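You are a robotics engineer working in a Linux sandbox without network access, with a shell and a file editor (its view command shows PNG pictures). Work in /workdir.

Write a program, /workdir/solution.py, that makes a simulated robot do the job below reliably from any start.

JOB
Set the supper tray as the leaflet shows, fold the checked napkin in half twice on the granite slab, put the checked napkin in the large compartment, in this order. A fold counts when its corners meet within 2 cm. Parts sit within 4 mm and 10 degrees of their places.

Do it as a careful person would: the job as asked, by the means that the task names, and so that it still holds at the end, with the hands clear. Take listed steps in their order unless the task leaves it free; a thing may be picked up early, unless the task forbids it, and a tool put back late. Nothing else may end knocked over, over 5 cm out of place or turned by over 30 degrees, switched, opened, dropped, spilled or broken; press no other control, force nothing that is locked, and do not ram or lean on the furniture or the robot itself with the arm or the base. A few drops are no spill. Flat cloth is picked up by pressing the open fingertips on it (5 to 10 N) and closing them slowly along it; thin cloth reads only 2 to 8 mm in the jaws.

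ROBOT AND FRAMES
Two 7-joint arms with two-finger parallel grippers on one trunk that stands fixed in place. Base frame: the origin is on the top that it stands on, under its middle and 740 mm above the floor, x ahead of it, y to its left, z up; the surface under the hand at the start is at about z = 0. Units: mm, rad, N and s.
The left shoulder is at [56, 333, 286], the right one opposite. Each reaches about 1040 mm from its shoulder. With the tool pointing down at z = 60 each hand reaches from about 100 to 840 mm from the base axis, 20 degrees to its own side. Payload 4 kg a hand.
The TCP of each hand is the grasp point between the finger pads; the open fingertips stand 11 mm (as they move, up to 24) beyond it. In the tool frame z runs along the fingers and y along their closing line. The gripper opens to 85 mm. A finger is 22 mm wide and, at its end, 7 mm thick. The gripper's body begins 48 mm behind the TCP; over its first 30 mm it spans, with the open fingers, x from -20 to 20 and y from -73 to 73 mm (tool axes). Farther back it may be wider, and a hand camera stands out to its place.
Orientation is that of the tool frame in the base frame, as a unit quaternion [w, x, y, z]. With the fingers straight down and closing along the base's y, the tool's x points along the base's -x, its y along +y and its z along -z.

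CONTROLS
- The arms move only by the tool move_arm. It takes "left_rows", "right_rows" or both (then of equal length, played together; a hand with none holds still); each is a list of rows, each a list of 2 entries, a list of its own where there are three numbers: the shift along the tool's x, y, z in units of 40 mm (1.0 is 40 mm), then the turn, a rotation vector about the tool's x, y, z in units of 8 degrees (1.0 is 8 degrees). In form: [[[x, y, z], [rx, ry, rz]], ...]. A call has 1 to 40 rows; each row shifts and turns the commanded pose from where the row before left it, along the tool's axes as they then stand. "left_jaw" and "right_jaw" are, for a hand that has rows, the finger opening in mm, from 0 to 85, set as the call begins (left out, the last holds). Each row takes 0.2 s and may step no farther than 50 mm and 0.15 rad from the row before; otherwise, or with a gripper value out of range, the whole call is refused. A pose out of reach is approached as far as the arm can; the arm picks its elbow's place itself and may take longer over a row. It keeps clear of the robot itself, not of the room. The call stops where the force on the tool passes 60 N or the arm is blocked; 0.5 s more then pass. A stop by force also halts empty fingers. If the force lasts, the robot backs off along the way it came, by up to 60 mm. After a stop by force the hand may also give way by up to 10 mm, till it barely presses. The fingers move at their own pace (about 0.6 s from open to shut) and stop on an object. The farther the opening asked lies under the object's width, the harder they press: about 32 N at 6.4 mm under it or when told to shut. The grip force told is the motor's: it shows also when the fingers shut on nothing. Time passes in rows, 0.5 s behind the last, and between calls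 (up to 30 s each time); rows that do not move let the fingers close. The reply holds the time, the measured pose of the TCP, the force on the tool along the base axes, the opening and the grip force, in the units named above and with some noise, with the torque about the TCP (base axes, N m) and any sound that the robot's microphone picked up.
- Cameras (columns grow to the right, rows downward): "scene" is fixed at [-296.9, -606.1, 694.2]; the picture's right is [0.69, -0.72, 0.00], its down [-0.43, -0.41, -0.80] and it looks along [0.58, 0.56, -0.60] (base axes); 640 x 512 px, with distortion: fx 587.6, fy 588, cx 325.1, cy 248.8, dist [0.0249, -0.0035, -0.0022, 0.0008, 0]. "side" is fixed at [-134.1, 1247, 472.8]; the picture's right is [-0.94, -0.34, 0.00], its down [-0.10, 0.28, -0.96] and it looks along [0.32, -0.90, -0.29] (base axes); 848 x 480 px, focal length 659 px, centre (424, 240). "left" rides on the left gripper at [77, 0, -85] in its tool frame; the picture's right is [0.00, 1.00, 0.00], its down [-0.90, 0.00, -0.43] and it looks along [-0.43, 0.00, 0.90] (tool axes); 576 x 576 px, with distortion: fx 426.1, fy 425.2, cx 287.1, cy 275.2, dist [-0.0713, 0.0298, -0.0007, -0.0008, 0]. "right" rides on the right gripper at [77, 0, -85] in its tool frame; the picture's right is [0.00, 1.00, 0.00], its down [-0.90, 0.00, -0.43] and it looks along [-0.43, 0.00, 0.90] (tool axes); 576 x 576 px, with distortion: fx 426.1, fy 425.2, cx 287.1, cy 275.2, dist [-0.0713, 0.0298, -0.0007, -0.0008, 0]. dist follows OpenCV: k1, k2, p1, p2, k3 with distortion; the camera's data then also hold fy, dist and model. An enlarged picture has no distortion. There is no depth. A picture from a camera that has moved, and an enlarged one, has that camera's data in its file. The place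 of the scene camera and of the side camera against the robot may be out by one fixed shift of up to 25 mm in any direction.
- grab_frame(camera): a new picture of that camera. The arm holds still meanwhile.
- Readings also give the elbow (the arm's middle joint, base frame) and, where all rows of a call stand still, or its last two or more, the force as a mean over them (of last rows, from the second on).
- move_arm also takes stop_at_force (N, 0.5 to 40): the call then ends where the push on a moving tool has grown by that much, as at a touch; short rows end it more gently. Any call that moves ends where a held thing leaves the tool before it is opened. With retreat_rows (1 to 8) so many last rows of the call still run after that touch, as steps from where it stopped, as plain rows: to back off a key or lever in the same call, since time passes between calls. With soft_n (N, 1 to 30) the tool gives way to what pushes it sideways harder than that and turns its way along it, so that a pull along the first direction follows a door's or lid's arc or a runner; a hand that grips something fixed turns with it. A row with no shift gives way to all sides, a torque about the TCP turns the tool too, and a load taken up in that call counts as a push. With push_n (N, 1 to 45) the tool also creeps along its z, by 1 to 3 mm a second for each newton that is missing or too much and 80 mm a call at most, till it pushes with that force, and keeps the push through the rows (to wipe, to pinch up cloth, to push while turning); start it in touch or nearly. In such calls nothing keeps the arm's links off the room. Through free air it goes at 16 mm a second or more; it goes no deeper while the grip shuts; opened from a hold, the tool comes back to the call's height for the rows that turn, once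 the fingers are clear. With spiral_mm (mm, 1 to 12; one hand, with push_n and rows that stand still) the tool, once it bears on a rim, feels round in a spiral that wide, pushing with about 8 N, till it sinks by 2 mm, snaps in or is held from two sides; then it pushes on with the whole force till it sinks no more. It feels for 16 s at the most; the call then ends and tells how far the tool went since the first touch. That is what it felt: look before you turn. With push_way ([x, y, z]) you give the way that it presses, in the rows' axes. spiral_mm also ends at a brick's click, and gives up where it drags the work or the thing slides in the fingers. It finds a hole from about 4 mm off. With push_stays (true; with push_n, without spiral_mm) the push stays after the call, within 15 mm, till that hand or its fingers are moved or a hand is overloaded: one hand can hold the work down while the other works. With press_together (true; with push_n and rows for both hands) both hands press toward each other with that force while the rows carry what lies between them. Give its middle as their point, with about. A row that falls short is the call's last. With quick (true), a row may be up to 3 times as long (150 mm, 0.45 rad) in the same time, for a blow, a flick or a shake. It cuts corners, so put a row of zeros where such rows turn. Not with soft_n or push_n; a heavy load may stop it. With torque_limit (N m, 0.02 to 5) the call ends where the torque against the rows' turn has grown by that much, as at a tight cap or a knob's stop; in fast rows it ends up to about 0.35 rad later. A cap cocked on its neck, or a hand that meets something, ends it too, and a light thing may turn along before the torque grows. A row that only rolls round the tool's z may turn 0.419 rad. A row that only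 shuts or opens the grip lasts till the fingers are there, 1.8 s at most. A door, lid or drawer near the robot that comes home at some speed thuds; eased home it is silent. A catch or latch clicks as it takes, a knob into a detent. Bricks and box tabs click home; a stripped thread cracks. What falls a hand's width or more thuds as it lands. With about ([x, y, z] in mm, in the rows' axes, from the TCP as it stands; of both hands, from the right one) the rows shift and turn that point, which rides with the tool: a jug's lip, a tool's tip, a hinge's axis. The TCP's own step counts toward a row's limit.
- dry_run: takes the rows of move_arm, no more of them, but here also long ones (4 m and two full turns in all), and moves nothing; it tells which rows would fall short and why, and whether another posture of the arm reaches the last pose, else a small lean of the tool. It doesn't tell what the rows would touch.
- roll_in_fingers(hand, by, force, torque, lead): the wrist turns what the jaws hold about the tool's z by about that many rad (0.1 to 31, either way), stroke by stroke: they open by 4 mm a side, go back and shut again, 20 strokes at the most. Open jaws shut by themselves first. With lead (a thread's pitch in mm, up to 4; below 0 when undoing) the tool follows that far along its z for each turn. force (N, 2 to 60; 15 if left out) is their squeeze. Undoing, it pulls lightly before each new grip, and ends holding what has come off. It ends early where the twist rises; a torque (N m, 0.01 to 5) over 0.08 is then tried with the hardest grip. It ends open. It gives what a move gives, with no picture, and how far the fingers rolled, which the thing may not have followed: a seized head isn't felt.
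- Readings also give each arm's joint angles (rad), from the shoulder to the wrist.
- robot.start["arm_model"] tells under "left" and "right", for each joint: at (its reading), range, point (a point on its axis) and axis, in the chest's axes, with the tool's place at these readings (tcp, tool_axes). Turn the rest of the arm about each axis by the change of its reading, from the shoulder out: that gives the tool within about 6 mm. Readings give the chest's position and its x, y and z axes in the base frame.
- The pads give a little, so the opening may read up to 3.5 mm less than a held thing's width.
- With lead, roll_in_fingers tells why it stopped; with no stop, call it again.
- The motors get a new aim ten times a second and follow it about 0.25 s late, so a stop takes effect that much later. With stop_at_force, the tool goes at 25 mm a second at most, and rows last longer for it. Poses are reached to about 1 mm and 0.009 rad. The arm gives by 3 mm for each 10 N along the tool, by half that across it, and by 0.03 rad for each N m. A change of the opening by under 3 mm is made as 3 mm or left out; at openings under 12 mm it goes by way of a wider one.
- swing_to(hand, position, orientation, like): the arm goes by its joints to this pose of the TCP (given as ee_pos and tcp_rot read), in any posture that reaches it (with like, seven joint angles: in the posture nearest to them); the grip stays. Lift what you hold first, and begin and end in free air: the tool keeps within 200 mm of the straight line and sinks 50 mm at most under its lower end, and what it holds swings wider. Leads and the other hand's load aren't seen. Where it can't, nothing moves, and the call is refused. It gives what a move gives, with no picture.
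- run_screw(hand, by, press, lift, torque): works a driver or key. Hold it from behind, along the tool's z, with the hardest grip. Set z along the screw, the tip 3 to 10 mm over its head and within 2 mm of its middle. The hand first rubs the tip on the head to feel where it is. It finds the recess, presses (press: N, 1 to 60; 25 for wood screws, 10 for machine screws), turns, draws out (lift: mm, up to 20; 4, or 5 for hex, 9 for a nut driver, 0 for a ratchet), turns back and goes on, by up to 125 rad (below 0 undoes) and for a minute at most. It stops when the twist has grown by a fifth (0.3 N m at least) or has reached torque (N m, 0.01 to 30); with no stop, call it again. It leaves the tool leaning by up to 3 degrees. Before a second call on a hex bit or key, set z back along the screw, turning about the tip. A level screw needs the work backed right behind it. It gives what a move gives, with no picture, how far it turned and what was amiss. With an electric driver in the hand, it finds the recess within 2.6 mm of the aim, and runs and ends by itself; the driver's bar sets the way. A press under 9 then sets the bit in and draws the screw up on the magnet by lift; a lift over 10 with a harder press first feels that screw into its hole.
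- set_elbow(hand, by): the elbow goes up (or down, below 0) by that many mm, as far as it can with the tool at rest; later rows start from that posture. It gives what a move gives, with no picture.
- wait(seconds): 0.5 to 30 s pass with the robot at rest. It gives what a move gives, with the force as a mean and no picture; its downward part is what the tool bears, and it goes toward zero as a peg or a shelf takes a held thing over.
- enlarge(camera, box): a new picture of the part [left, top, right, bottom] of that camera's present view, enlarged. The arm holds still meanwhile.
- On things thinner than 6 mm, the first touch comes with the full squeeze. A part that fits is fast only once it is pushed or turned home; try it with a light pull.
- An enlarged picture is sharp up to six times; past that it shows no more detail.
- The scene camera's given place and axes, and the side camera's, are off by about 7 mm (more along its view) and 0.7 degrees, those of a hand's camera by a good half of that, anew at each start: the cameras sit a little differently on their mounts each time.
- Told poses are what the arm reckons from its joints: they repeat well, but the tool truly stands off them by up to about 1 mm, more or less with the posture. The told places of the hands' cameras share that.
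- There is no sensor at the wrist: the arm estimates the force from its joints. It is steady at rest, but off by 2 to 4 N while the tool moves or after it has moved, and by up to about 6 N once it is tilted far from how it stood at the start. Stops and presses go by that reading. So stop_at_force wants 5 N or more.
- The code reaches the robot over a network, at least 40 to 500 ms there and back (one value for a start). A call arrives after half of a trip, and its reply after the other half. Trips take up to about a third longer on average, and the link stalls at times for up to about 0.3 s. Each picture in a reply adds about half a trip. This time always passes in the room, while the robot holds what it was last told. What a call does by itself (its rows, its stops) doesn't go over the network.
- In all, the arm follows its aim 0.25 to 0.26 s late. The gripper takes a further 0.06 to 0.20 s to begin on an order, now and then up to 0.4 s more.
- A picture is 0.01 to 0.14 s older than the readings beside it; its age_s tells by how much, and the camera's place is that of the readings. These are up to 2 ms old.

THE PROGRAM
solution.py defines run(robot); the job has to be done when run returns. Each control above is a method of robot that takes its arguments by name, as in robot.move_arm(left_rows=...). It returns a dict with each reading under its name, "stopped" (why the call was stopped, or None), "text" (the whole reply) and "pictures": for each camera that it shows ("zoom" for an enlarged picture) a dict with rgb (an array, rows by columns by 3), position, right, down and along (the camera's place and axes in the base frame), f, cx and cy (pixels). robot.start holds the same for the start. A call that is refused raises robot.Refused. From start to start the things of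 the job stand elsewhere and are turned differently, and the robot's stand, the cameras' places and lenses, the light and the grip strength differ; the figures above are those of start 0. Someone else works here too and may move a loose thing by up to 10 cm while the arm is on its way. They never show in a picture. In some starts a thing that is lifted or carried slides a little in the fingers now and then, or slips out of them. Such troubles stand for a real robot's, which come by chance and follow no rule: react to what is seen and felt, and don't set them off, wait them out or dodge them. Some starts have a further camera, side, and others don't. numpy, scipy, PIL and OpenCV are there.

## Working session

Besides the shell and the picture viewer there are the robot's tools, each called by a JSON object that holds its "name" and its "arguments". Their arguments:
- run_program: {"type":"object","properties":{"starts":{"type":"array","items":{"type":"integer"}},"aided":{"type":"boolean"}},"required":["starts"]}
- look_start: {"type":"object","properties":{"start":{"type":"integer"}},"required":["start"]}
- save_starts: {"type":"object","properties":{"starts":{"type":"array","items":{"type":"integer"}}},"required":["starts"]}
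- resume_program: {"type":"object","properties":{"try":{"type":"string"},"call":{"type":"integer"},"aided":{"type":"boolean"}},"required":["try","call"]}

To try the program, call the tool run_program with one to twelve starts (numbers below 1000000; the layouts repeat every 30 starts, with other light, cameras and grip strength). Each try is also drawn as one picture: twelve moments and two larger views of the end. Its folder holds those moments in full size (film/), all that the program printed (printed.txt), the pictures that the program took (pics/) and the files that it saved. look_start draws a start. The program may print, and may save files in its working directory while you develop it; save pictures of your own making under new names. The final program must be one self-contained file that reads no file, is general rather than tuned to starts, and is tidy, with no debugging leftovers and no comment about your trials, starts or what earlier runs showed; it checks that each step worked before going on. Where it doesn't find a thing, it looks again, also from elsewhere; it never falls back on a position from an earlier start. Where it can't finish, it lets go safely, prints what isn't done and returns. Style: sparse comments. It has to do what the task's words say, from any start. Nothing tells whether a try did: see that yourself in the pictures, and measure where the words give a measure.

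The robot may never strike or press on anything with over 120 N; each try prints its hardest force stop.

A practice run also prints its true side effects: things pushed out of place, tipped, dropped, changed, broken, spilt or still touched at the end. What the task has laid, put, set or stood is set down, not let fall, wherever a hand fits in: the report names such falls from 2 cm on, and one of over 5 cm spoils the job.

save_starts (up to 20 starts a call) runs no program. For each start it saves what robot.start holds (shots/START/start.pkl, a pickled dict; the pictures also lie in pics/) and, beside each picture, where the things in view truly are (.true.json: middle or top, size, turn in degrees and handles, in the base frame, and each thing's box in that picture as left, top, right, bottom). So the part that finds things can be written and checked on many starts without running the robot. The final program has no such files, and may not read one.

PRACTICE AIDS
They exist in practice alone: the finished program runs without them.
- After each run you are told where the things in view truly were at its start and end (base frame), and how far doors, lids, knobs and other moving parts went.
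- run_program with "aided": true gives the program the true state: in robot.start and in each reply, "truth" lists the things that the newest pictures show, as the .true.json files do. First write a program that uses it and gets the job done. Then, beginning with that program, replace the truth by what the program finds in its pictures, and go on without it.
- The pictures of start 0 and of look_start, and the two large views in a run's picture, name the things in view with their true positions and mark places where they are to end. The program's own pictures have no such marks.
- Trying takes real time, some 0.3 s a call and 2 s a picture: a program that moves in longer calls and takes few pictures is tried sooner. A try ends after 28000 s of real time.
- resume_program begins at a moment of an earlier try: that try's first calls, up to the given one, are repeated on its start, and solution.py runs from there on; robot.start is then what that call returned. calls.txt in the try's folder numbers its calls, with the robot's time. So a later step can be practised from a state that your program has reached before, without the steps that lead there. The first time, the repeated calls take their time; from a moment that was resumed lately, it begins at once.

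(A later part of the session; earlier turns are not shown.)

```bash
cd /workdir; cat dev/z0.py dev/z5.py dev/v1.py; cat dev/xn.py dev/xp.py; cat tmp/build5.sh tmp/r1.sh
```

```text
def setup2(robot):
    for x in robot.start['truth']: TRUTH[x['name']] = x
    T = Table(robot); T.slab = np.array(TRUTH['granite slab']['top']); tray = T.slab + [-14, 370, 0]; room = T.room
    room.tray = np.array([tray[0], tray[1], -1.0]); room.leaflets = [(at(tray + [193, 46, 0], 0), -1.0), (at(tray + [193, 820, 0], 0), -1.0)]
    for p in T.parts:
        if NAMES[p.name] in TRUTH: T.note(p, tpose(p.name))
    return T
def spread(): return int(round(max(norm((a - b)[:2]) for a, b in combinations(own(), 2))))
ri = lambda x: np.round(x).astype(int).tolist()
def _note(N, tag, hands, **k):
    if 'checked napkin' not in TRUTH: log('LOC', tag, [h.gap for h in hands], k); return
    C = own(); gaps = [h.gap for h in hands]; k = {a: b for a, b in k.items() if b is not None}
    if not hasattr(N, 'order'):
        v = N.ahead; w = N.onward; o = sorted(range(4), key=lambda i: C[i] @ v); mv = sorted(o[:2], key=lambda i: -C[i] @ w); st = sorted(o[2:], key=lambda i: -C[i] @ w); N.order = mv + st; N.vw = np.array([v, w])
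    K1, K2, K3, K4 = C[N.order] @ N.vw.T
    if 'rim' in k:
        rim, n = k.pop('rim'), k.pop('inward'); tr = at(TRUTH['granite slab']['top'], 0) - 193*way(-1 + 90*np.round((heading(n) + 1)/90))
        k.update(rimerr=round(float((rim - tr) @ n), 1), true=ri((rim - C[N.order][[1, 3]]) @ n))
    if tag == 'c-end': k['off'] = ri((at(TRUTH['checked napkin']['centre'], 0) - N.room.on_tray(COMPARTMENT))[:2]); k['size'] = ri(N.outline.size)
    one = tag in ('shut', 'held', 'one', 'before', 'shut2')
    log('LOC', tag, gaps or '', *(('1-3', ri(K1 - K3), '2-4', ri(K2 - K4)) if one else ('K1', ri(K1 - K3), 'K2', ri(K2 - K3), 'K4', ri(K4 - K3), 'sp', spread())), 'top', int(TRUTH['checked napkin']['top_z']), k or '')
    rec(tag, K=C[N.order], gaps=gaps, **k); N.good = max(norm(K1 - K3), norm(K2 - K4)) < 35
    if tag in ('shut', 'held', 'shut2', 'held2', 'c-shut') and tag in SHOTS:
        for h in hands: TAG[0] = tag; h.picture()
    if tag == 'c-up' and tag in SHOTS:
        zoom_at(hands[0], 'scene', hands[0].pose[0] - 80*UP, 380)
    if 1:
        TAG[0] = ''
SHOTS = ('c-shut', 'c-up')
Napkin.note = _note
_look = Napkin.look
def _look2(N, hand, near, dist, z):
    N.table.use(hand); TAG[0] = {520: 'flat', 380: 'two', 330: 'end'}.get(dist, 'one' if z > 11.5 else 'dragged'); r = _look(N, hand, near, dist, z); TAG[0] = ''; return r
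Napkin.look = _look2
def whole(robot, steps=3):
    T = setup2(robot); N = Napkin(T)
    try:
        N.first_fold(); N.note('one', [])
        if not N.good and not os.environ.get('MOCK') or steps < 2: return
        N.second_fold(); N.note('two', [])
        if spread() > 60 and not os.environ.get('MOCK') or steps < 3: return
        N.put_away(); N.note('c-end', [])
    except Trouble as e: log('LOC trouble', e)
if os.environ.get('DBG'):
    _easiest = Hand.easiest
    def _e(H, options, gap, spare=(), margin=4.0):
        r = _easiest(H, options, gap, spare, margin)
        if r is None and len(options) < 9:
            for o in options: log('LOC dbg', H.side, 'clear', [round(H.room.clearance([p], gap, spare)) for p in o[1]], 'strain', [round(H.chain.plan(o[1][:i + 1], H.joints)[1], 2) for i in range(len(o[1]))], o[1][0][0].round())
        return r
    Hand.easiest = _e
_use0 = Table.use
def _use1(T, hand):
    v = _use0(T, hand)
    if v and hand.wood is None: hand.wood = wood_colour(v)
    return v
Table.use = _use1
def run(robot):
    v = V[(start_no()//30) % len(V)]; TUNE.update(v); log('LOC variant', start_no() % 30, v); whole(robot, TUNE.get('steps', 3))
V = [{}, dict(a=62)]

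import os, time, pickle
from itertools import combinations
np.set_printoptions(precision=1, suppress=True, linewidth=200)
LOG = open('log.txt', 'a')
def log(*a): print(*a, file=LOG, flush=True)
def start_no(): return int(os.getcwd().split('start')[-1].split('_')[0])
_call = Hand.call
TRUTH = {}
def _logged(self, control, **k):
    t = time.time()
    r = _call(self, control, **k); h = self.side
    for x in r.get('truth', []): TRUTH[x['name']] = x
    if h+'_ee_pos' in r:
        known = ('_ee_pos','_tcp_rot','_ft_force','_torque','_finger_gap','_grasp_force','_joint angles','_elbow','chest','time','joints allow','mean force','stops so far')
        extra = [l[:200] for l in r['text'].split('\n') if not any(x in l.split(':')[0] for x in known)]
        log('%.1f' % r['time'], control, h, {a: (len(v) if 'rows' in a and not isinstance(v, int) else v) for a, v in k.items() if a not in ('hand','position','orientation','like')}, '->', r[h+'_ee_pos'], 'F', r[h+'_ft_force'], 'T', r[h+'_torque'], 'gap', r[h+'_finger_gap'], r[h+'_grasp_force'], 'q', np.round(r[h+'_joint angles'], 2).tolist(), extra or '', 'real %.1f' % (time.time()-t))
    return r
Hand.call = _logged
def zoom_at(H, cam, P, size):
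    c = H.robot.start['pictures'][cam]
    d = np.array(P, float) - c['position']; z = d @ c['along']
    u, v = c['cx'] + c['f']*(d @ c['right'])/z, c['cy'] + c['f']*(d @ c['down'])/z
    h, w = c['rgb'].shape[:2]; a = min(w/2, size/2*c['f']/z); b = a*h/w
    u = np.clip(u, a, w-a); v = np.clip(v, b, h-b)
    return H.call('enlarge', camera=cam, box=[int(x) for x in (u-a, v-b, u+a, v+b)])['pictures']['zoom']
def own(): return np.array(TRUTH['checked napkin']['own_corners'])
def setup(robot, sides=('right',)):
    for x in robot.start['truth']: TRUTH[x['name']] = x
    slab = np.array(TRUTH['granite slab']['top']); tray = slab + [-14, 370, 0]
    room = Room(); room.tray = np.array([tray[0], tray[1], -1.0]); room.leaflets = [(at(np.array(TRUTH['leaflet']['centre']) - [96, -2, 0], 0), -1.0, 212) if 'leaflet' in TRUTH else (at(tray + [193, 46, 0], 0), -1.0, 232), (at(tray + [193, 820, 0], 0), -1.0, 235)]
    for n, r, h in (('soup cup', 42, 68), ('soup cup cover', 42, 34), ('salt pot', 17, 54), ('pepper pot', 17, 54), ('relish dish', 26, 32)):
        if n in TRUTH: room.posts[n] = [(TRUTH[n]['centre'][:2], r, h)]
    rd = dict(robot.start); hands = {s: Hand(robot, rd, room, s) for s in ('left', 'right')}
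    L = hands['left']; L.travel([L.cartesian([118, 420, 350, 0, 0, 0])])
    H = hands['right']; b = heading(H.chain.base - tray)
    views = [H.look_at(at(tray, 12), 440, [b + o + d for d in (0, -20, 20, -40, 40)], raise_by=6) for o in (-80, 0, 80)]
    room.tray, H.mount, q = fit_tray(views, room.tray, H.mount, True)
    log('calibrated', room.tray, H.mount.round(2).tolist(), q)
    pickle.dump(H.mount, open('mount.pkl', 'wb'))
    return hands, slab
def look_cloth(H, near, dist, tag, z=9.5):
    V = H.look_at(at(near, z), dist, [89, 179, 269, 359]); O = see_napkin(V, at(near, z))
    log('PIC', tag, 'size', O.size, 'whole', O.whole)
    return O
class Fr:
    def __init__(s, K1, u, v, order): s.K1, s.u, s.v, s.order = at(K1, 0), u, v, list(order)
    def P(s, a, b): return s.K1 + a*s.u + b*s.v
    def n(s, f): return np.sin(np.radians(f))*s.u + np.cos(np.radians(f))*s.v
    def hd(s, f): return heading(s.n(f))
    def note(s, tag):
        t = TRUTH['checked napkin']; c = own()[s.order]
        L = np.array([[round((k - s.K1) @ s.u), round((k - s.K1) @ s.v), k[2]] for k in c]).astype(int)
        log('LOC', tag, L.tolist(), 'top', int(t['top_z']), t['lies_open'], (L[0]-L[2])[:2].tolist(), (L[1]-L[3])[:2].tolist(), 'sp', int(max(norm(a-b) for a, b in combinations(c, 2)))); return c
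def track5(pts, flip, z0):
    out = []
    for p, h, hd, t, *r in pts:
        R = turn(np.cross(UP, way(hd)), t) @ turn(way(hd), r[0] if r else 0) @ tool(hd + flip)
        out.append((at(p, z0 + h) - TIP*R[:, 2], R))
    return out
def rollpath(F, g, end, D, phi1, h, k, last, tilt, t0=0, tend=30, roll=0, rise=45, hend=12, hd0=0):
    D0 = norm(at(end - g, 0)); f0 = np.degrees(np.arctan2((end-g) @ F.u, (end-g) @ F.v))
    pts = [(g, 0, F.hd(hd0), t0, roll), (g + 0.3*rise*F.n(0), 0.6*rise, F.hd(hd0*0.7 + k*phi1*0.3), t0 + (tilt-t0)*0.6, roll*0.6), (g + 0.9*rise*F.n(phi1/2), rise, F.hd(hd0*0.3 + k*phi1*0.7), tilt, roll*0.3), (g + D*F.n(phi1), 30 + (h-20), F.hd(k*phi1), tilt)]
    for s in np.linspace(0, 1, 7)[1:]:
        f = phi1 + (f0-phi1)*s
        pts.append((g + (D + (D0-D)*s)*F.n(f), h if s < 0.9 else hend, F.hd(k*phi1*(1-s) + last*s), min(tilt, tend + 45*(1-s))))
    return pts
def pinch(H, pose, jaw, force=7, lift=0.0):
    p, R = pose; p = p + (TIP - reach_of_tips(jaw))*R[:, 2] + lift*UP
    H.move([(p + 2*UP, R)], step=20, jaw=jaw)
    H.stay(3, push_n=force)
    H.stay(2, push_n=force, jaw=0)
    log('pinched', H.gap)
def release(H, v, kind, z0, opening=22):
    H.stay(1, jaw=opening)
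    p, R = H.pose
    if kind == 0:
        H.move([(p + 8*UP - 12*R[:, 2], R), (p - 25*R[:, 2] + 70*UP, R)], step=25)
    else:
        low = (hand_points(int(opening))[:40*3] @ R.T + p)[:, 2].min()
        low = (hand_points(int(opening)) @ R.T + p)[:, 2].min()
        p = p + (z0 + 1.5 - low)*UP
        H.move([(p, R), (p + kind*v, R), (p + (kind + 10)*v + 70*UP, R)], step=12)
import json
def rec(kind, **k):
    with open('rec.jsonl', 'a') as f: print(json.dumps(dict(kind=kind, **k), default=lambda x: np.round(np.asarray(x, float), 1).tolist()), file=f)
def loc(F): return np.array([[(k - F.K1) @ F.u, (k - F.K1) @ F.v, k[2]] for k in own()[F.order]])
def roll2(F, g, end, D, P):
    phi, h, k, last, tilt, rise, hd0 = (P[x] for x in 'phi h k last tilt rise hd0'.split()); t0 = P.get('t0', 0)
    D0 = norm(at(end - g, 0)); f0 = np.degrees(np.arctan2((end-g) @ F.u, (end-g) @ F.v)); y1 = k*phi - hd0
    pts = [(g, 0, F.hd(hd0), t0), (g + 0.3*rise*F.n(hd0), 0.6*rise, F.hd(hd0*0.7 + y1*0.3), t0 + (tilt-t0)*0.6), (g + 0.9*rise*F.n((phi + hd0)/2), rise, F.hd(hd0*0.3 + y1*0.7), tilt), (g + D*F.n(phi), 10 + h, F.hd(y1), tilt, P['roll']*0.5)]
    for s in np.linspace(0, 1, 7)[1:]:
        f = phi + (f0-phi)*s; b = np.sin(np.pi*s)
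        pts.append((g + (D + (D0-D)*s + P['bulge']*b)*F.n(f), h if s < 0.9 else P.get('hend', 12), F.hd(k*phi*(1-s) + last*s - hd0 + P['ymid']*b), min(tilt, P.get('tend', 30) + 45*(1-s)), P['roll']*(b if s > 0.5 else 0.5 + b/2)))
    return pts
def pinch2(H, F, inner, hd, flip, jaw, dh, force, still, ztop):
    """inner: where the inner finger's face stands."""
    n = way(hd); tl = lambda g: -np.degrees(np.arcsin(min(dh/max(g, 14), 0.14)))
    p, R = track5([(inner - jaw/2*n, -dh/2, hd, tl(jaw))], flip, ztop)[0]
    p = p + (TIP - reach_of_tips(jaw))*R[:, 2]
    H.move([(p + 2*UP, R)], step=20, jaw=jaw, settle=1)
    H.stay(3, push_n=force)
    gs = [jaw] + [g for g in np.arange(jaw - 8, 13, -8)] + [0]
    for g0, g1 in zip(gs, gs[1:]):
        R = H.pose[1]
        shift = R.T @ (n*(g0 - g1)/2*still*(1 if g1 else 0.5)) - [0, 0, reach_of_tips(g1) - reach_of_tips(g0)]
        spin = R.T @ np.cross(UP, n)*(tl(g1) - tl(g0))
        H.rows([[(shift/40).tolist(), (spin/8).tolist()], STILL], jaw=g1, push_n=force)
    log('pinched', H.gap)
def feasible(H, W, gap=0):
    if os.environ.get("DBG"): log("feas", H.room.clearance(W, gap, ("table",)), H.chain.follow(H.joints[None], subdivide(H.pose, W, 40)), H.joints.round(2).tolist())
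    return H.room.clearance(W, gap, ('table',)) > 5 and H.chain.follow(H.joints[None], subdivide(H.pose, W, 40))[0] < 0.97
def errs(F, tag, **k):
    L = loc(F); log('LOC', tag, L[:, :2].round().astype(int).tolist(), 'top', int(TRUTH['checked napkin']['top_z']), (L[0]-L[2])[:2].round().astype(int).tolist(), (L[1]-L[3])[:2].round().astype(int).tolist(),
        'sp', int(max(norm((a-b)[:2]) for a, b in combinations(L, 2))), k or ''); rec(tag, K=L, **k); return L
def rub(H, p, d, force, z=10.5, jaw=0):
    d = at(d, 0); hd = heading(d)
    path = lambda f: [(at(p, z + 45 + TIP), tool(hd + f)), (at(p, z + 3 + TIP), tool(hd + f)), (at(p + d, z + TIP), tool(hd + f)), (at(p + d, z + 45 + TIP), tool(hd + f))]
    b = H.easiest([(abs(H.polar(path(f)[0])[3] - H.polar(H.pose)[3])/900, path(f)) for f in (0, 90, 180, -90)], jaw, spare=('table',))
    if b is None: log('LOC unreachable rub'); return
    W = b[1]; H.travel(W, jaw=jaw); H.move(W[1:2], step=25); H.stay(3, push_n=force); q, R = H.pose
    H.move([(q + d, R)], step=6, push_n=force, settle=1); q, R = H.pose
    H.move([(q + 45*UP, R)], step=25)
def straddle(H, pose, jaw, force):
    p, R = pose; p = p + (TIP - reach_of_tips(jaw))*R[:, 2]
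    H.move([(p + 2*UP, R)], step=20, jaw=jaw, settle=1); H.stay(3, push_n=force)
    gs = [jaw] + [g for g in np.arange(jaw - 12, 13, -12)] + [0]
    for g0, g1 in zip(gs, gs[1:]):
        H.rows([[[0, 0, -(reach_of_tips(g1) - reach_of_tips(g0))/40], [0, 0, 0]], STILL], jaw=g1, push_n=force)
    log('pinched', H.gap)
NAMES = dict(cup='soup cup', cover='soup cup cover', dish='relish dish', salt='salt pot', pepper='pepper pot', spoon='beech soup spoon')
COUNT = [0]; LAST = {}; HELD = [None]; TAG = ['']
_logged2 = Hand.call
def tpose(n):
    t = TRUTH[NAMES[n]]; return at(t['centre'], t['foot_top_z'][0]), turn(UP, t['yaw'] + 90)
def _watch(self, control, **k):
    try: r = _logged2(self, control, **k)
    except self.robot.Refused as e: log('LOC refused', control, e); raise
    COUNT[0] += 1
    if r.get('stopped') and 'stop_at_force' not in k: log('LOC stopped', r['stopped'])
    if 'spiral_mm' in k: log('LOC spiral', [l for l in r['text'].split('\n') if 'spiral' in l or 'touch' in l or 'felt' in l])
    for n, t in TRUTH.items():
        if 'centre' not in t or n in ('empanada', 'checked napkin'): continue
        s = np.array([*t['centre'], t.get('yaw', 0), t.get('tilt', 0)], float)
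        if HELD[0] and n == NAMES[HELD[0]]: pass
        elif n in LAST and (norm((s - LAST[n])[:3]) > 2.5 or s[4] - LAST[n][4] > 3): log('LOC moved', n, LAST[n], s, 'call', COUNT[0], control, self.pose[0])
        LAST[n] = s
    return r
Hand.call = _watch
_picture = Hand.picture
def _tagged(self):
    v = _picture(self)
    with open('views.pkl', 'ab') as f: pickle.dump(dict(tag=TAG[0], call=COUNT[0], side=self.side, pose=self.pose, gap=self.gap, mount=self.mount, wood=self.wood, truth=dict(TRUTH), tray=self.room.tray), f)
    return v
Hand.picture = _tagged
def trace(owner, name, show=None, tag=True):
    f = getattr(owner, name) if owner else globals()[name]
    def g(*a, **k):
        old = TAG[0]; part = next((x for x in a if isinstance(x, Part)), None) or next((x.part for x in a if isinstance(x, Move)), None)
        if tag: TAG[0] = name + (' ' + part.name if part else '')
        if name == 'put': HELD[0] = part.name
        try: r = f(*a, **k)
        except Trouble as e: log('LOC trouble in', name, e); raise
        finally:
            TAG[0] = old
            if name == 'put': HELD[0] = None
        if show:
            text = show(r, part, *a)
            if text is not None: log('LOC', name, part.name if part else '', text, '#%d' % COUNT[0])
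        return r
    setattr(owner, name, g) if owner else globals().__setitem__(name, g)
def err(part): return (part.pose[0] - tpose(part.name)[0]) if NAMES[part.name] in TRUTH else None
trace(Table, 'overview'); trace(Table, 'use', lambda r, p, T, h: (h.side, T.room.tray, h.mount) if r else None)
trace(Table, 'survey', lambda r, p, T, o: ([l[0] for l in T.room.leaflets], [(q.name, q.pose[0][:2]) for q in T.parts]))
trace(Table, 'look_for'); trace(Table, 'take', lambda r, p, T, m: None if r else (r, m.hand.gap, err(p))); trace(Table, 'put', lambda r, p, T, m: None if r else r)
trace(Table, 'sits', lambda r, p, T, h, _: (bool(r), 'off', (p.pose[0] - T.place_of(p))[:2], 'true', NAMES[p.name] in TRUTH and (tpose(p.name)[0] - T.place_of(p, np.array([*TRUTH['supper tray']['centre'][:2], TRUTH['supper tray']['yaw'] + 90])), TRUTH[NAMES[p.name]]['tilt'], TRUTH[NAMES[p.name]]['yaw'])))
trace(Table, 'see_tray', lambda r, p, T, v, span: r - T.room.tray if norm(r - T.room.tray) > 3 or norm(r - T.room.tray) == 0 else None, False)
trace(Hand, 'travel', None, False)
trace(None, 'plan_move', lambda r, p, *a: None if r else 'none')
#!/bin/bash
cd /workdir; cat dev/[a-g]_*.py dev/xn.py dev/xp.py dev/z0.py $(for f in "$@"; do echo dev/$f.py; done) > solution.py
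#!/bin/bash
cd /workdir; for d in runs/$1_*; do echo "${d##*start} $(grep -h -E "^LOC (variant|${2:-peeled|one|trouble})" $d/log.txt | cut -c5-200 | sed "s/, /,/g;s/'//g;s/variant //;s/: /:/g" | tr '\n' '|')"; grep -h -A12 Traceback $d/printed.txt; done
```

```bash
cd /workdir; cat dev/c_cloth.py dev/f_table.py; grep -a "LOC" runs/045_start10842/log.txt | cut -c1-330
```

```text
class Outline:
    """The napkin's outline: four sides, each a curve round a rectangle."""

    def __init__(self, centre, yaw, sides):
        self.sides = sides
        self.corners = []
        for k in range(4):
            (a, b), (c, d) = sides[k][[-8, -1]], sides[(k + 1) % 4][[7, 0]]
            ahead, back = unit(unit(b - a) + way(yaw + 90 * k + 90)), unit(unit(d - c) + way(yaw + 90 * k))
            self.corners.append(b + ahead * np.linalg.solve(np.array([ahead[:2], -back[:2]]).T, (d - b)[:2])[0])
        self.corners = np.array(self.corners)
        self.centre, self.yaw = centre, yaw
        self.points = np.concatenate([np.vstack([s, c]) for s, c in zip(sides, self.corners)])
        self.size = np.array([np.median(sides[k] @ way(yaw + 90 * k)) - np.median(sides[k + 2] @ way(yaw + 90 * k))
                              for k in (0, 1)])

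    def edge(self, near, inward):
        """The point of the outline that lies in line with `near` along `inward`."""
        side = self.sides[int(np.round(wrap(heading(-inward) - self.yaw) / 90)) % 4]
        aside = np.abs((side - near) @ np.cross(UP, inward))
        return near + inward * np.mean((side[aside < aside.min() + 9] - near) @ inward)


def see_napkin(view, near, half=270):
    """The outline of the checked cloth near a point, or None."""
    points = grid(near, 0, half)
    rgb, free = view.sample(points, view.colours(0.9)), view.sample(points, view.free) > 0
    red, green, blue = np.moveaxis(rgb + 1, -1, 0)
    checks = ((red - 2 * green + blue) / (red + green + blue) > 0.22) & (red > 1.9 * green) & (red > 40) & free
    checks = cv2.morphologyEx(checks.astype(np.uint8), cv2.MORPH_OPEN, disc(2))
    count, labels = cv2.connectedComponents(cv2.dilate(checks, disc(15)))
    if count < 2:
        return None
    cloth = checks * (labels == 1 + np.argmax(np.bincount(labels[checks > 0])[1:]))
    if cloth.sum() < 1500:
        return None
    middle, size, yaw = cv2.minAreaRect(points[cloth > 0][:, :2].astype(np.float32))
    centre, size = at(middle, near[2]), np.array(size) / 2

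    # A colour table learnt inside and outside the red checks tells cloth from ground.
    hull = cv2.fillConvexPoly(np.zeros_like(checks), cv2.convexHull(cv2.findNonZero(cloth)), 1)
    away = cv2.distanceTransform(1 - hull, cv2.DIST_L2, 3)
    shade = np.log(rgb + 1)
    cells = np.stack([(shade[..., 0] - shade[..., 1]) * 30 + 8, (shade[..., 1] - shade[..., 2]) * 30 + 12,
                      shade[..., 1] * 9 - 15], axis=-1)
    cells = np.ravel_multi_index(tuple(np.moveaxis(cells.astype(int), -1, 0)), (64, 40, 40), mode="clip")
    inside, outside = (ndimage.gaussian_filter(np.bincount(cells[m], minlength=102400).reshape(64, 40, 40)
                                               / max(m.sum(), 1), 1.0).ravel()
                       for m in ((hull > 0) & free, (away > 14) & (away < 45) & free))
    vote = ((inside - outside) / (inside + outside + 2e-6))[cells].astype(np.float32) * free

    sides, seen = [], []
    for k in range(4):
        out, depth, length = yaw + 90 * k, size[k % 2], size[1 - k % 2]
        band = grid(centre + (depth - 10) * way(out), out, (36, max(length - 12, 12)))
        cell = (band - points[0, 0]).astype(np.float32)
        votes = cv2.remap(vote, cell[..., 1], cell[..., 0], cv2.INTER_LINEAR)
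        gain = ndimage.gaussian_filter1d(np.cumsum(votes, axis=0), 7, axis=1, mode="nearest")
        best = ndimage.gaussian_filter1d(np.argmax(gain, axis=0) + 0.5, 4, mode="nearest")
        sides.append((band[0] + best[:, None] * way(out))[::3])
        seen.append(view.sample((sides[-1] + 4 * way(out))[None], view.free).mean())
    outline = Outline(centre, yaw, sides)
    outline.whole = min(seen) > 0.9
    return outline


def see_rim(view, near, inward, reach):
    """The slab's edge within `reach` of a guess, as a point and the way in; None if it doesn't show."""
    band = grid(at(near, SLAB_TOP), heading(-inward), (reach, 180))
    free = view.sample(band, view.free) > 0
    red, yellow = hues(view.sample(band, view.balanced(0.8)) + 1e-3)
    vote = np.clip(np.hypot(red, yellow) / 0.26 - 1, -1, 1) * free
    found = np.argmax(ndimage.uniform_filter1d(np.cumsum(vote, axis=0), 9, axis=1), axis=0) + 0.5
    along = np.arange(len(found)) - 180
    seen = (found > 2) & (found < 2 * reach - 2) & free[np.minimum(found.astype(int) + 4, 2 * reach), along + 180]
    lines = np.array(list(product(np.arange(-0.1, 0.1, 0.005), range(2 * reach))))
    close = (np.abs(lines[:, :1] * along + lines[:, 1:] - found) < 1.5) & seen
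    close = close[np.argmax(close.sum(axis=1))]
    if close.sum() < 70:
        return None
    slope, middle = np.polyfit(along[close], found[close], 1)
    return at(near, 0) + (reach - middle) * inward, way(heading(inward) - np.degrees(slope))


class Table:
    """The two hands and what is known of the things on the table."""

    def __init__(self, robot):
        self.room, readings = Room(), dict(robot.start)
        self.hands = [Hand(robot, readings, self.room, side) for side in ("left", "right")]
        self.parts = make_parts()
        self.slab = None

    def nearest(self, point):
        return sorted(self.hands, key=lambda hand: norm((hand.chain.base - point)[:2]))

    def use(self, hand):
        """Parks the other hand; at first use, learns from the tray how the camera sits."""
        for other in self.hands:
            if other is not hand:
                other.park()
        if self.room.tray is None or hand.calibrated:
            return []
        middle = at(self.room.tray, 12)
        yaws = heading(hand.chain.base - middle) + np.arange(-40, 41, 20)
        views = [hand.look_at(middle, distance, yaws + turned, raise_by=6)
                 for turned, distance in ((-90, 440), (0, 320), (90, 440))]
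        place, mount, share = fit_tray([self.bare(view) for view in views], self.room.tray, hand.mount,
                                       (10, 10, 1.5, *MOUNT_GIVE))
        if share < 0.7:
            raise Trouble("the tray doesn't show where it was seen")
        self.note_tray(place)
        hand.mount, hand.calibrated = mount, True
        return views

    def bare(self, view):
        """The view without the parts on the tray."""
        view = copy(view)
        view.free = view.free.copy()
        for part in self.parts:
            if part.pose and self.room.level(part.pose[0]):
                view.hide(part.body())
        return view

    def overview(self, offset=0):
        views = []
        for hand in self.hands:
            for other in self.hands:
                if other is not hand:
                    other.park()
            for bearing in offset + np.array([-55, 0, 55]):
                with suppress(Trouble):
                    views.append(hand.look_at(at(hand.chain.base + 370 * way(bearing), 0), 620, [bearing + 180], raise_by=6))
            if hand.wood is None and any(view.hand is hand for view in views):
                hand.wood = wood_colour([view for view in views if view.hand is hand])
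        return views

    def survey(self, offset):
        """Finds the tray, the leaflets, the napkin and the parts from high above."""
        room = self.room
        room.posts["unseen"] = [((400, 0), 2000, 280)]
        views = self.overview(offset)
        del room.posts["unseen"]
        fits = [fit_tray([min(views, key=lambda view: norm(view.position - at(guess, 0)))], guess, np.zeros(6), (10, 10, 2))
                for guess in spot_tray(views)[:3]]
        room.tray = max(fits, key=lambda fit: fit[2])[0]
        room.leaflets, self.slab = spot_leaflets(views, room.tray), spot_napkin(views)
        if self.slab is None or not room.leaflets:
            raise Trouble("the napkin or the leaflet wasn't found")
        self.hands = self.nearest(room.on_tray((0, 100)))
        views += self.use(self.hands[0])
        for view in views:
            view.seat(view.hand.mount)
        room.leaflets = spot_leaflets([view for view in views if view.hand.calibrated], room.tray, room.leaflets)
        for part in self.parts:
            self.search(part, views)
        room.clutter = spot_clutter(views, room, self.slab)

    def get_bearings(self):
        for offset in (0, 20):
            with suppress(Trouble):
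                return self.survey(offset)
        self.survey(-20)

    def note(self, part, pose):
        part.pose = pose
        self.room.posts[part.name] = part.posts()

    def note_tray(self, place):
        for part in self.parts:
            if part.placed:
                self.note(part, (part.pose[0] + self.place_of(part, place) - self.place_of(part), part.pose[1]))
        self.room.tray = place

    def search(self, part, views, fallen=False):
        pose, share = find_part(views, part, self.room, None, fallen)
        if share < 0.5:
            raise Trouble(f"the {part.name} wasn't found")
        self.note(part, pose)

    def notice(self, view, part, sought=True):
        """Brings the part's pose up to date; False if the picture doesn't show it."""
        if not sought and view.sample(part.body()[None], view.free).mean() < 0.9:
            return False
        fits = [fit_part(view, part, part.pose, (4, 4, 0, 0, 0, 3))]
        if fits[0][1] < 0.8:
            fits.append(find_part([view], part, self.room, part.pose[0], sought))
            fits.append(fit_leaning(view, part, fits[0][0], self.room) if sought else (None, 0.0))
        pose, share = max(fits, key=lambda fit: fit[1])
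        if share < (0.55 if sought else 0.7):
            return False
        self.note(part, part.turned(view, pose))
        return True

    def look_for(self, part):
        """Looks at the part from above, and farther round if it has gone."""
        for distance in (330, 480, None, 330):
            if distance is None:
                self.search(part, self.overview(12), fallen=True)
                continue
            near = norm(part.pose[0] - self.hands[0].chain.base) < 700
            hand = self.hands[0] if near else self.nearest(part.pose[0])[0]
            self.use(hand)
            view = hand.look_at(part.pose[0], distance)
            for other in self.parts:
                if other is not part and not other.placed:
                    self.notice(view, other, sought=False)
            if self.notice(view, part):
                return
        raise Trouble(f"the {part.name} wasn't found")

    def see_tray(self, view, span):
        """The tray's place as a near picture shows it, looked for within `span` of the last."""
        view, last = self.bare(view), self.room.tray
        fits = [fit_tray([view], last + [x, y, 0], view.hand.mount, (2, 2, 0.4), (5, 3, 2))
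                for x, y in product(np.linspace(-span, span, 2 + span // 3), repeat=2)]
        place, _, share = max(fits, key=lambda fit: fit[2] - 0.02 * norm(fit[0] - last))
        return place if share > 0.45 else last

    def place_of(self, part, tray=None):
        tray = self.room.tray if tray is None else tray
        if part.under:
            cup = self.parts[0]
            return cup.pose[0] + self.place_of(cup, tray) - self.place_of(cup) + (cup.top - 7) * UP
        spot = RINGS[part.name][:2] if part.name in RINGS else SPOON_PLACE
        return at(tray, TRAY_FLOOR) + turn(UP, tray[2]) @ at(spot, 0)

    def goals(self, part):
        """The part's place, then ways to put it into the large compartment and take it anew from there."""
        yield (self.place_of(part), turn(UP, self.room.tray[2])), part.period or 30
        middle, trial = self.room.on_tray(COMPARTMENT, TRAY_FLOOR), copy(part)
        yield (middle, np.eye(3)), 30
        for yaw in range(0, 360 * part.lies, 30):
            trial.pose = middle + (part.radius + 1) * UP, turn(UP, yaw) @ part.pose[1]
            if plan_move(self.hands, trial, (middle, np.eye(3)), 30, ()):
                yield trial.pose, 360

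    def take(self, move):
        """Grips the part as planned; False if it has moved or the fingers missed it."""
        hand, part = move.hand, move.part
        hand.travel(move.poses(), jaw=move.opening)
        for _ in range(3):
            before = part.pose
            if not self.notice(hand.picture(), part) or part.moved(move.start) > 9:
                return False
            if part.moved(before) < 2.5:
                break
        hover, grasp = move.poses()[:2]
        hand.move([hover])
        if not hand.move([grasp], step=5, stop_at_force=8):
            pose, share = fit_part(hand.picture(), part, part.pose, (4, 4, 0, 0, 0, 2))
            if share > 0.4 and norm(pose[0] - part.pose[0]) < 5:
                hand.stay(jaw=0)
                if abs(hand.gap - part.width) < 4.5:
                    return True
                hand.stay(jaw=move.opening)
        hand.move([hover], step=20)
        return False

    def put(self, move):
        """Carries the part to its goal and sets it down; False if it slipped out."""
        hand, part = move.hand, move.part
        stop = hand.move(move.poses()[2:-1], step=20)
        part.pose = compose(hand.pose, move.hold)
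        if hand.gap < part.width - 4.5:
            self.note(part, (at(part.pose[0], self.room.level(part.pose[0])), upright(part.pose[1])))
            hand.back_off(move.opening, 70)
            self.note_tray(self.see_tray(hand.look_at(at(self.room.tray, 12), 400), 14))
            return False
        goal = at(part.pose[0], move.goal[0][2] if part.lies else self.room.level(part.pose[0])), part.pose[1]
        if not stop:
            view = hand.picture()
            give = (4, 1.5, 1.5 if isinstance(part, Spoon) else 4, 1, 3 if isinstance(part, Cup) else 1.5, 1)
            pose, share = fit_part(view, part, part.pose, give, hand.pose)
            if share > 0.4:
                part.pose, move.hold = pose, compose(inverse(hand.pose), pose)
            shift = self.place_of(part, self.see_tray(view, 3)) - self.place_of(part)
            goal = move.goal[0] + shift + part.bias, move.goal[1]
        seat = move.tool_at(goal)
        if not stop:
            hand.move([raised(seat, 15)], step=10, settle=1)
        hand.move([raised(seat, -5)], step=2, stop_at_force=6)
        if hand.pose[0][2] - seat[0][2] > 4.5 and not stop and not isinstance(part, Spoon):
            hand.stay(3, push_n=8, spiral_mm=3, push_way=(hand.pose[1].T @ -UP).tolist())
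        self.note(part, goal)
        hand.back_off(part.width + 16, part.top - part.tips + 28)
        return norm(goal[0] - self.place_of(part)) < 15

    def sits(self, hand, part):
        """Whether the part is seen in its place. Nothing guides the spoon, so its aim is corrected."""
        loose = isinstance(part, Spoon)
        view = hand.look_at((2 * self.place_of(part) + at(self.room.tray, 0)) / 3, 320)
        self.note_tray(self.see_tray(view, 10))
        pose, share = fit_part(view, part, (self.place_of(part), part.pose[1]), (4, 4, 0, 0, 0, 3))
        if share < 0.6:
            return False
        self.note(part, part.turned(view, pose))
        off = pose[0] - self.place_of(part)
        twist = (heading(part.pose[1][:, 0]) - self.room.tray[2] + 60) % 120 - 60 if part.period else 0
        if loose and 2.2 < norm(off) < 6:
            part.bias = part.bias - 0.6 * off
        return norm(off) < (2.2 if loose else 2.8) and abs(twist) < 6.5

    def set_part(self, part):
        shunned, why = [], f"the {part.name} doesn't sit in its place"
        for _ in range(10):
            try:
                self.look_for(part)
                move = next(filter(None, (plan_move(self.hands, part, *goal, shunned) for goal in self.goals(part))), None)
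                if move is None:
                    self.room.clutter = None
                    raise Trouble(f"no way to take the {part.name} to its place")
                self.use(move.hand)
                shunned.append((move.hand, move.tool_at(part.pose)[1]))
                if self.take(move):
                    shunned.pop()
                    part.placed = self.put(move) and self.sits(move.hand, part)
                elif part.moved(move.start) > 20:
                    shunned.pop()
            except Trouble as trouble:
                why = trouble
            if part.placed:
                return
        raise Trouble(why)
LOC variant 12 {'a': 62}
LOC use  ('right', array([ 356.3, -223. ,   -1.1]), array([-1.8, -0.7, -3.2, -0.1, -0.1, -0. ])) #8
LOC shut [1.9] 1-3 [-310, -32] 2-4 [-324, -7] top 27 
LOC held [1.9] 1-3 [-63, -12] 2-4 [20, 14] top 37 
LOC one  1-3 [-3, -6] 2-4 [20, 13] top 26 
LOC before [24.4] 1-3 [-3, -6] 2-4 [20, 12] top 26 {'hang': 11.7, 'rimerr': -2.1, 'true': [5, 16]}
LOC shut2 [1.9] 1-3 [-3, -6] 2-4 [25, 9] top 31 
LOC held2 [1.9] K1 [-3, 1] K2 [2, 3] K4 [-19, 0] sp 21 top 34 
LOC two  K1 [-3, 1] K2 [3, 4] K4 [-17, 5] sp 20 top 31 
LOC c-drawn  K1 [-3, 1] K2 [3, 4] K4 [-16, 4] sp 19 top 25 {'jut': 24.9}
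LOC c-shut [3.6] K1 [-3, 2] K2 [2, 5] K4 [-16, 3] sp 18 top 51 {'facing': -1}
LOC c-up [3.6] K1 [-1, 28] K2 [6, 32] K4 [-14, 29] sp 33 top 228 
LOC c-held [3.6] K1 [15, -15] K2 [18, -26] K4 [31, -15] sp 35 top 230 {'stop': 'out of reach'}
LOC trouble the napkin wasn't seen whole
```

```bash
cd /workdir; bash tmp/r1.sh 045 'two|c-shut|c-up|c-held|c-end' | cut -c1-420; head -30 dev/y2.py dev/y6.py | cut -c1-220
```

```text
10800 0 {}|two  K1 [6,-2] K2 [-5,-2] K4 [-23,-4] sp 29 top 41 |c-shut [4.8] K1 [6,-2] K2 [-5,-2] K4 [-22,-6] sp 28 top 46 {facing:-91}|c-up [2.7] K1 [-17,8] K2 [-25,-3] K4 [-42,-2] sp 42 top 221 |c-held [2.7] K1 [-8,-15] K2 [-21,-14] K4 [-43,-25] sp 49 top 41 |c-end  K1 [-7,-14] K2 [-21,-14] K4 [-42,-24] sp 48 top 41 {off:[3,7],size:[158,182]}|
10801 1 {}|two  K1 [7,-3] K2 [-20,-47] K4 [3,7] sp 59 top 40 |c-shut [3.9] K1 [7,-2] K2 [-20,-46] K4 [4,12] sp 63 top 49 {facing:-91}|c-up [3.9] K1 [5,9] K2 [-7,7] K4 [16,34] sp 37 top 225 |c-held [4.8] K1 [3,-7] K2 [12,23] K4 [24,7] sp 31 top 42 |c-end  K1 [3,-7] K2 [12,23] K4 [21,6] sp 31 top 30 {off:[2,-2],size:[161,158]}|
10802 2 {}|two  K1 [6,-2] K2 [9,-7] K4 [-4,-10] sp 13 top 35 |c-shut [4.1] K1 [6,-2] K2 [10,-6] K4 [-3,-12] sp 14 top 48 {facing:-91}|c-up [4.1] K1 [1,10] K2 [3,12] K4 [4,16] sp 16 top 224 |c-held [4.1] K1 [4,-3] K2 [5,-5] K4 [3,-23] sp 23 top 42 |c-end  K1 [4,-2] K2 [5,-4] K4 [3,-22] sp 22 top 32 {off:[0,0],size:[165,150]}|
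10803 3 {}|two  K1 [-3,-4] K2 [1,4] K4 [-14,5] sp 15 top 36 |c-shut [4.5] K1 [-3,-4] K2 [0,4] K4 [-15,4] sp 16 top 49 {facing:-1}|c-up [4.5] K1 [8,11] K2 [14,13] K4 [3,14] sp 19 top 226 |c-held [4.5] K1 [-9,10] K2 [-16,3] K4 [-6,5] sp 16 top 42 |c-end  K1 [-10,10] K2 [-17,3] K4 [-7,5] sp 17 top 37 {off:[6,-11],size:[146,159]}|
10805 5 {}|
10807 7 {}|two  K1 [-1,2] K2 [3,-3] K4 [-12,-1] sp 15 top 40 |c-shut [4.4] K1 [-2,1] K2 [2,-3] K4 [-12,-1] sp 14 top 49 {facing:-91}|c-up [4.4] K1 [3,16] K2 [7,20] K4 [-2,25] sp 25 top 225 |c-held [5.2] K1 [5,27] K2 [11,24] K4 [-3,26] sp 27 top 43 |c-end  K1 [5,27] K2 [12,24] K4 [-3,26] sp 27 top 35 {off:[6,-2],size:[158,152]}|
10809 9 {}|two  K1 [2,2] K2 [-58,-15] K4 [-4,9] sp 63 top 33 |
10813 13 {}|two  K1 [5,0] K2 [-1,-1] K4 [-16,-4] sp 21 top 38 |c-shut [11.2] K1 [5,1] K2 [-1,-1] K4 [-16,-5] sp 22 top 50 {facing:-91}|c-up [11.2] K1 [-12,16] K2 [-17,12] K4 [-4,43] sp 43 top 216 |c-held [11.2] K1 [-68,-128] K2 [-160,-38] K4 [13,-45] sp 173 top 60 |c-end  K1 [-68,-131] K2 [-160,-40] K4 [12,-45] sp 172 top 55 {off:[16,47],size:[168,136]}|
10823 23 {}|two  K1 [4,-10] K2 [7,9] K4 [1,5] sp 19 top 33 |c-shut [4.5] K1 [4,-10] K2 [8,8] K4 [2,4] sp 18 top 47 {facing:-91}|c-up [4.0] K1 [8,14] K2 [13,16] K4 [7,17] sp 21 top 222 |c-held [4.0] K1 [14,19] K2 [-1,20] K4 [2,13] sp 24 top 36 |c-end  K1 [13,19] K2 [-2,20] K4 [2,13] sp 23 top 35 {off:[-3,1],size:[160,146]}|
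10834 4 {a:62}|
10836 6 {a:62}|two  K1 [4,1] K2 [-4,24] K4 [-5,18] sp 24 top 27 |c-shut [4.0] K1 [4,1] K2 [-3,24] K4 [-3,18] sp 24 top 51 {facing:-91}|c-up [3.6] K1 [4,2] K2 [-8,10] K4 [3,9] sp 14 top 226 |c-held [4.8] K1 [0,-4] K2 [25,7] K4 [16,-1] sp 28 top 40 |c-end  K1 [0,-4] K2 [25,7] K4 [15,-1] sp 28 top 36 {off:[0,-1],size:[148,157]}|
10842 12 {a:62}|two  K1 [-3,1] K2 [3,4] K4 [-17,5] sp 20 top 31 |c-shut [3.6] K1 [-3,2] K2 [2,5] K4 [-16,3] sp 18 top 51 {facing:-1}|c-up [3.6] K1 [-1,28] K2 [6,32] K4 [-14,29] sp 33 top 228 |c-held [3.6] K1 [15,-15] K2 [18,-26] K4 [31,-15] sp 35 top 230 {stop:out of reach}|
==> dev/y2.py <==
GV = [(30, 40, 4, 2, 0, 7), (30, 40, 3, 0, 'S', 7), (30, 44, -4, 3.5, 0, 7), (35, 70, 8, 0, 'S', 7), (30, 40, -4, 3, 'S', 10), (30, 56, 4, 2, 'S', 10),
      (130, 44, 2, 0, 'S', 7), (30, 50, -6, 5, 1, 10), (45, 50, 16, 0, 'S', 10), (30, 36, 3, 1.5, 'S', 4), (80, 44, 4, 2, 'S', 7), (30, 80, 10, 0, 0, 10)]
def tilted(H, inner, hd, flip, jaw, dh, force, z):
    t = -np.degrees(np.arcsin(dh/jaw)); pinch(H, track5([(inner - jaw/2*way(hd), -dh/2, hd, t)], flip, z)[0], jaw, force)
def run(robot):
    T = setup2(robot); H, order = config(T); i = (start_no()//30) % 12; log('LOC variant', i)
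    F, O, ok = fold1(T, H, order, -1, -8)
    if not ok: return
    for n in range(8):
        k = (i + 5*n) % 12; a, jaw, over, dh, still, force = GV[k]; end = (n + 1) % 2
        M, N, u2, v2 = strip_frame(F, O, end); G = Fr(M + 158*u2, -u2, v2, [F.order[j] for j in ((1, 0, 3, 2) if end else (0, 1, 2, 3))]); G.K1 = at(own()[G.order[2]], 0)
        inner = at(O.edge(G.P(a, 0), v2), 0) + (jaw + over)*v2; L0 = loc(G)
        b = H.easiest([(0, pre(track5([(inner - jaw/2*v2, 0, heading(v2), 0)], f, 12)), f) for f in (90, -90)], jaw, spare=SP)
        if b is None: log('LOC unreachable'); continue
        H.travel(b[1], jaw=jaw)
        if still == 'S': tilted(H, inner, heading(v2), b[2], jaw, dh, force, 12)
        else: pinch2(H, G, inner, heading(v2), b[2], jaw, dh, force, still, 12)
        gap = H.gap; L1 = loc(G); p, R = H.pose; H.move([(p + 40*UP + 12*v2, R)], step=20); shot(H, 'lift'); L2 = loc(G); gap2 = H.gap
        back = v2*(0 if still == 1 else jaw/2); H.move([(p + 3*UP, R)], step=20); H.stay(1, jaw=jaw); H.move([(p + 60*UP, R)], step=25)
        O = see(T, H, F.P(150, 220), 470, 'one', 12); L3 = loc(G); d = lambda L: (L[0] - L[2])[:2].round().astype(int).tolist()
        log('LOC try', k, GV[k], 'n', n, 'gap', gap, gap2, 'z', L2[[0, 2], 2], 'pair', d(L0), d(L3), 'slide', round(L1[3, 1] - L0[3, 1]))

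==> dev/y6.py <==
PS = [{}, dict(phi=30), dict(phi=30, short=1.15), dict(h=45), dict(h=10, rise=30), dict(k=1), dict(k=0.3, last=-30), dict(step=48), dict(step=10), dict(roll=15), dict(roll=-15), dict(bulge=15)]
def run(robot):
    T = setup2(robot); i = (start_no()//30) % 12; H, order = (T.hands[1], [1, 2, 0, 3]) if T.slab[1] < -700 else (T.hands[0], [3, 2, 0, 1]); a = (74, 74, 95)[i % 3]; jaw = 36; log('LOC variant', a, order)
    O = see(T, H, T.slab, 520, 'flat', 9.5); F = frame_of(O, order); inner = at(O.edge(F.P(a, 0), F.v), 0) + jaw*F.v; g = inner - jaw/2*F.v; m = (inner - F.K1) @ F.v + 2
    def plan(P, t, fl):
        phi = np.radians(P['phi']); D = 2*((161.5 - m)*np.cos(phi) - a*np.sin(phi))*P['short']
        return track5(roll2(F, g, F.K[2] + (a - 5)*F.u + (-12 - m)*F.v, D, dict(P, tilt=t[0], tend=t[1])), fl, 9.5)
    TL = ((38, 30), (38, 10), (30, 10), (22, 10), (14, 0))
    _, W, fl, t = H.easiest([(0.03*(70 - sum(t)), pre(plan(BASE, t, f)), f, t) for t in TL for f in (90, -90)], jaw, spare=SP)
    H.travel(W, jaw=jaw); pinch(H, W[1], jaw); L0 = errs(F, 'shut', gap=H.gap, t=t); p0 = H.pose
    for n in range(8):
        k = (2*(i % 6) + 5*n) % 12; P = dict(BASE, **PS[k])
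        t = next((t for t in TL if feasible(H, plan(P, t, fl)[1:])), None)
        if t is None: log('LOC try', k, 'unreachable'); continue
        W = plan(P, t, fl); stop = H.move(W[1:], step=P['step']); L = loc(F); zoom_at(H, 'scene', at(F.P(161, 200), 10), 520)
        H.move(W[-2:0:-1] + [(p0[0] + 3*UP, p0[1])], step=25); B = loc(F); r = lambda x: x[:2].round().astype(int).tolist()
        log('LOC try', k, t, r(L[0] - L[2]), r(L[1] - L[3]), 'back', r(B[0] - L0[0]), r(B[1] - L0[1]), r(B[3] - L0[3]), stop or '')
        if H.gap < 1: break
```

```bash
cd /workdir; cat tmp/tagm.py; python tmp/tagm.py 045 4 400 'zoom,end' 10800 10807 10823 10813
```

```text
import sys,glob,pickle,cv2,numpy as np; sys.path.insert(0,'/workdir/tmp'); from mont import mont
run,cols,size=sys.argv[1],int(sys.argv[2]),int(sys.argv[3]); tags=sys.argv[4].split(','); only=sys.argv[5:]; ims=[];lb=[]
for d in sorted(glob.glob('/workdir/runs/%s_*'%run),key=lambda d:int(d.split('start')[1])):
    if only and not any(d.endswith(o) for o in only): continue
    V=[]
    with open(d+'/views.pkl','rb') as f:
        while True:
            try: V.append(pickle.load(f))
            except EOFError: break
    P=[p for p in sorted(glob.glob(d+'/pics/*.png'),key=lambda p:int(p.split('/')[-1].split('_')[0])) if '/000_' not in p]; Hd=[p for p in P if p.endswith(('left.png','right.png'))]; Z=[p for p in P if p.endswith('zoom.png')]
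    for t in tags:
        fs=[Z[int(t[1:])]] if t[0]=='#' and int(t[1:])<len(Z) else Z if t=='zoom' else [p for p,v in zip(Hd,V) if v['tag']==t]
        for p in fs:
            im=cv2.imread(p); h,w=im.shape[:2]; im=im[:,(w-h)//2:(w+h)//2] if w>h else im[:440,68:508] if t not in('shut','held','lift','c-shut') else im
            ims.append(cv2.resize(im,(size,size),interpolation=cv2.INTER_AREA)); lb.append(d.split('start')[1]+' '+t)
mont(ims,'/workdir/tmp/m1.png',cols,1,lb)
```

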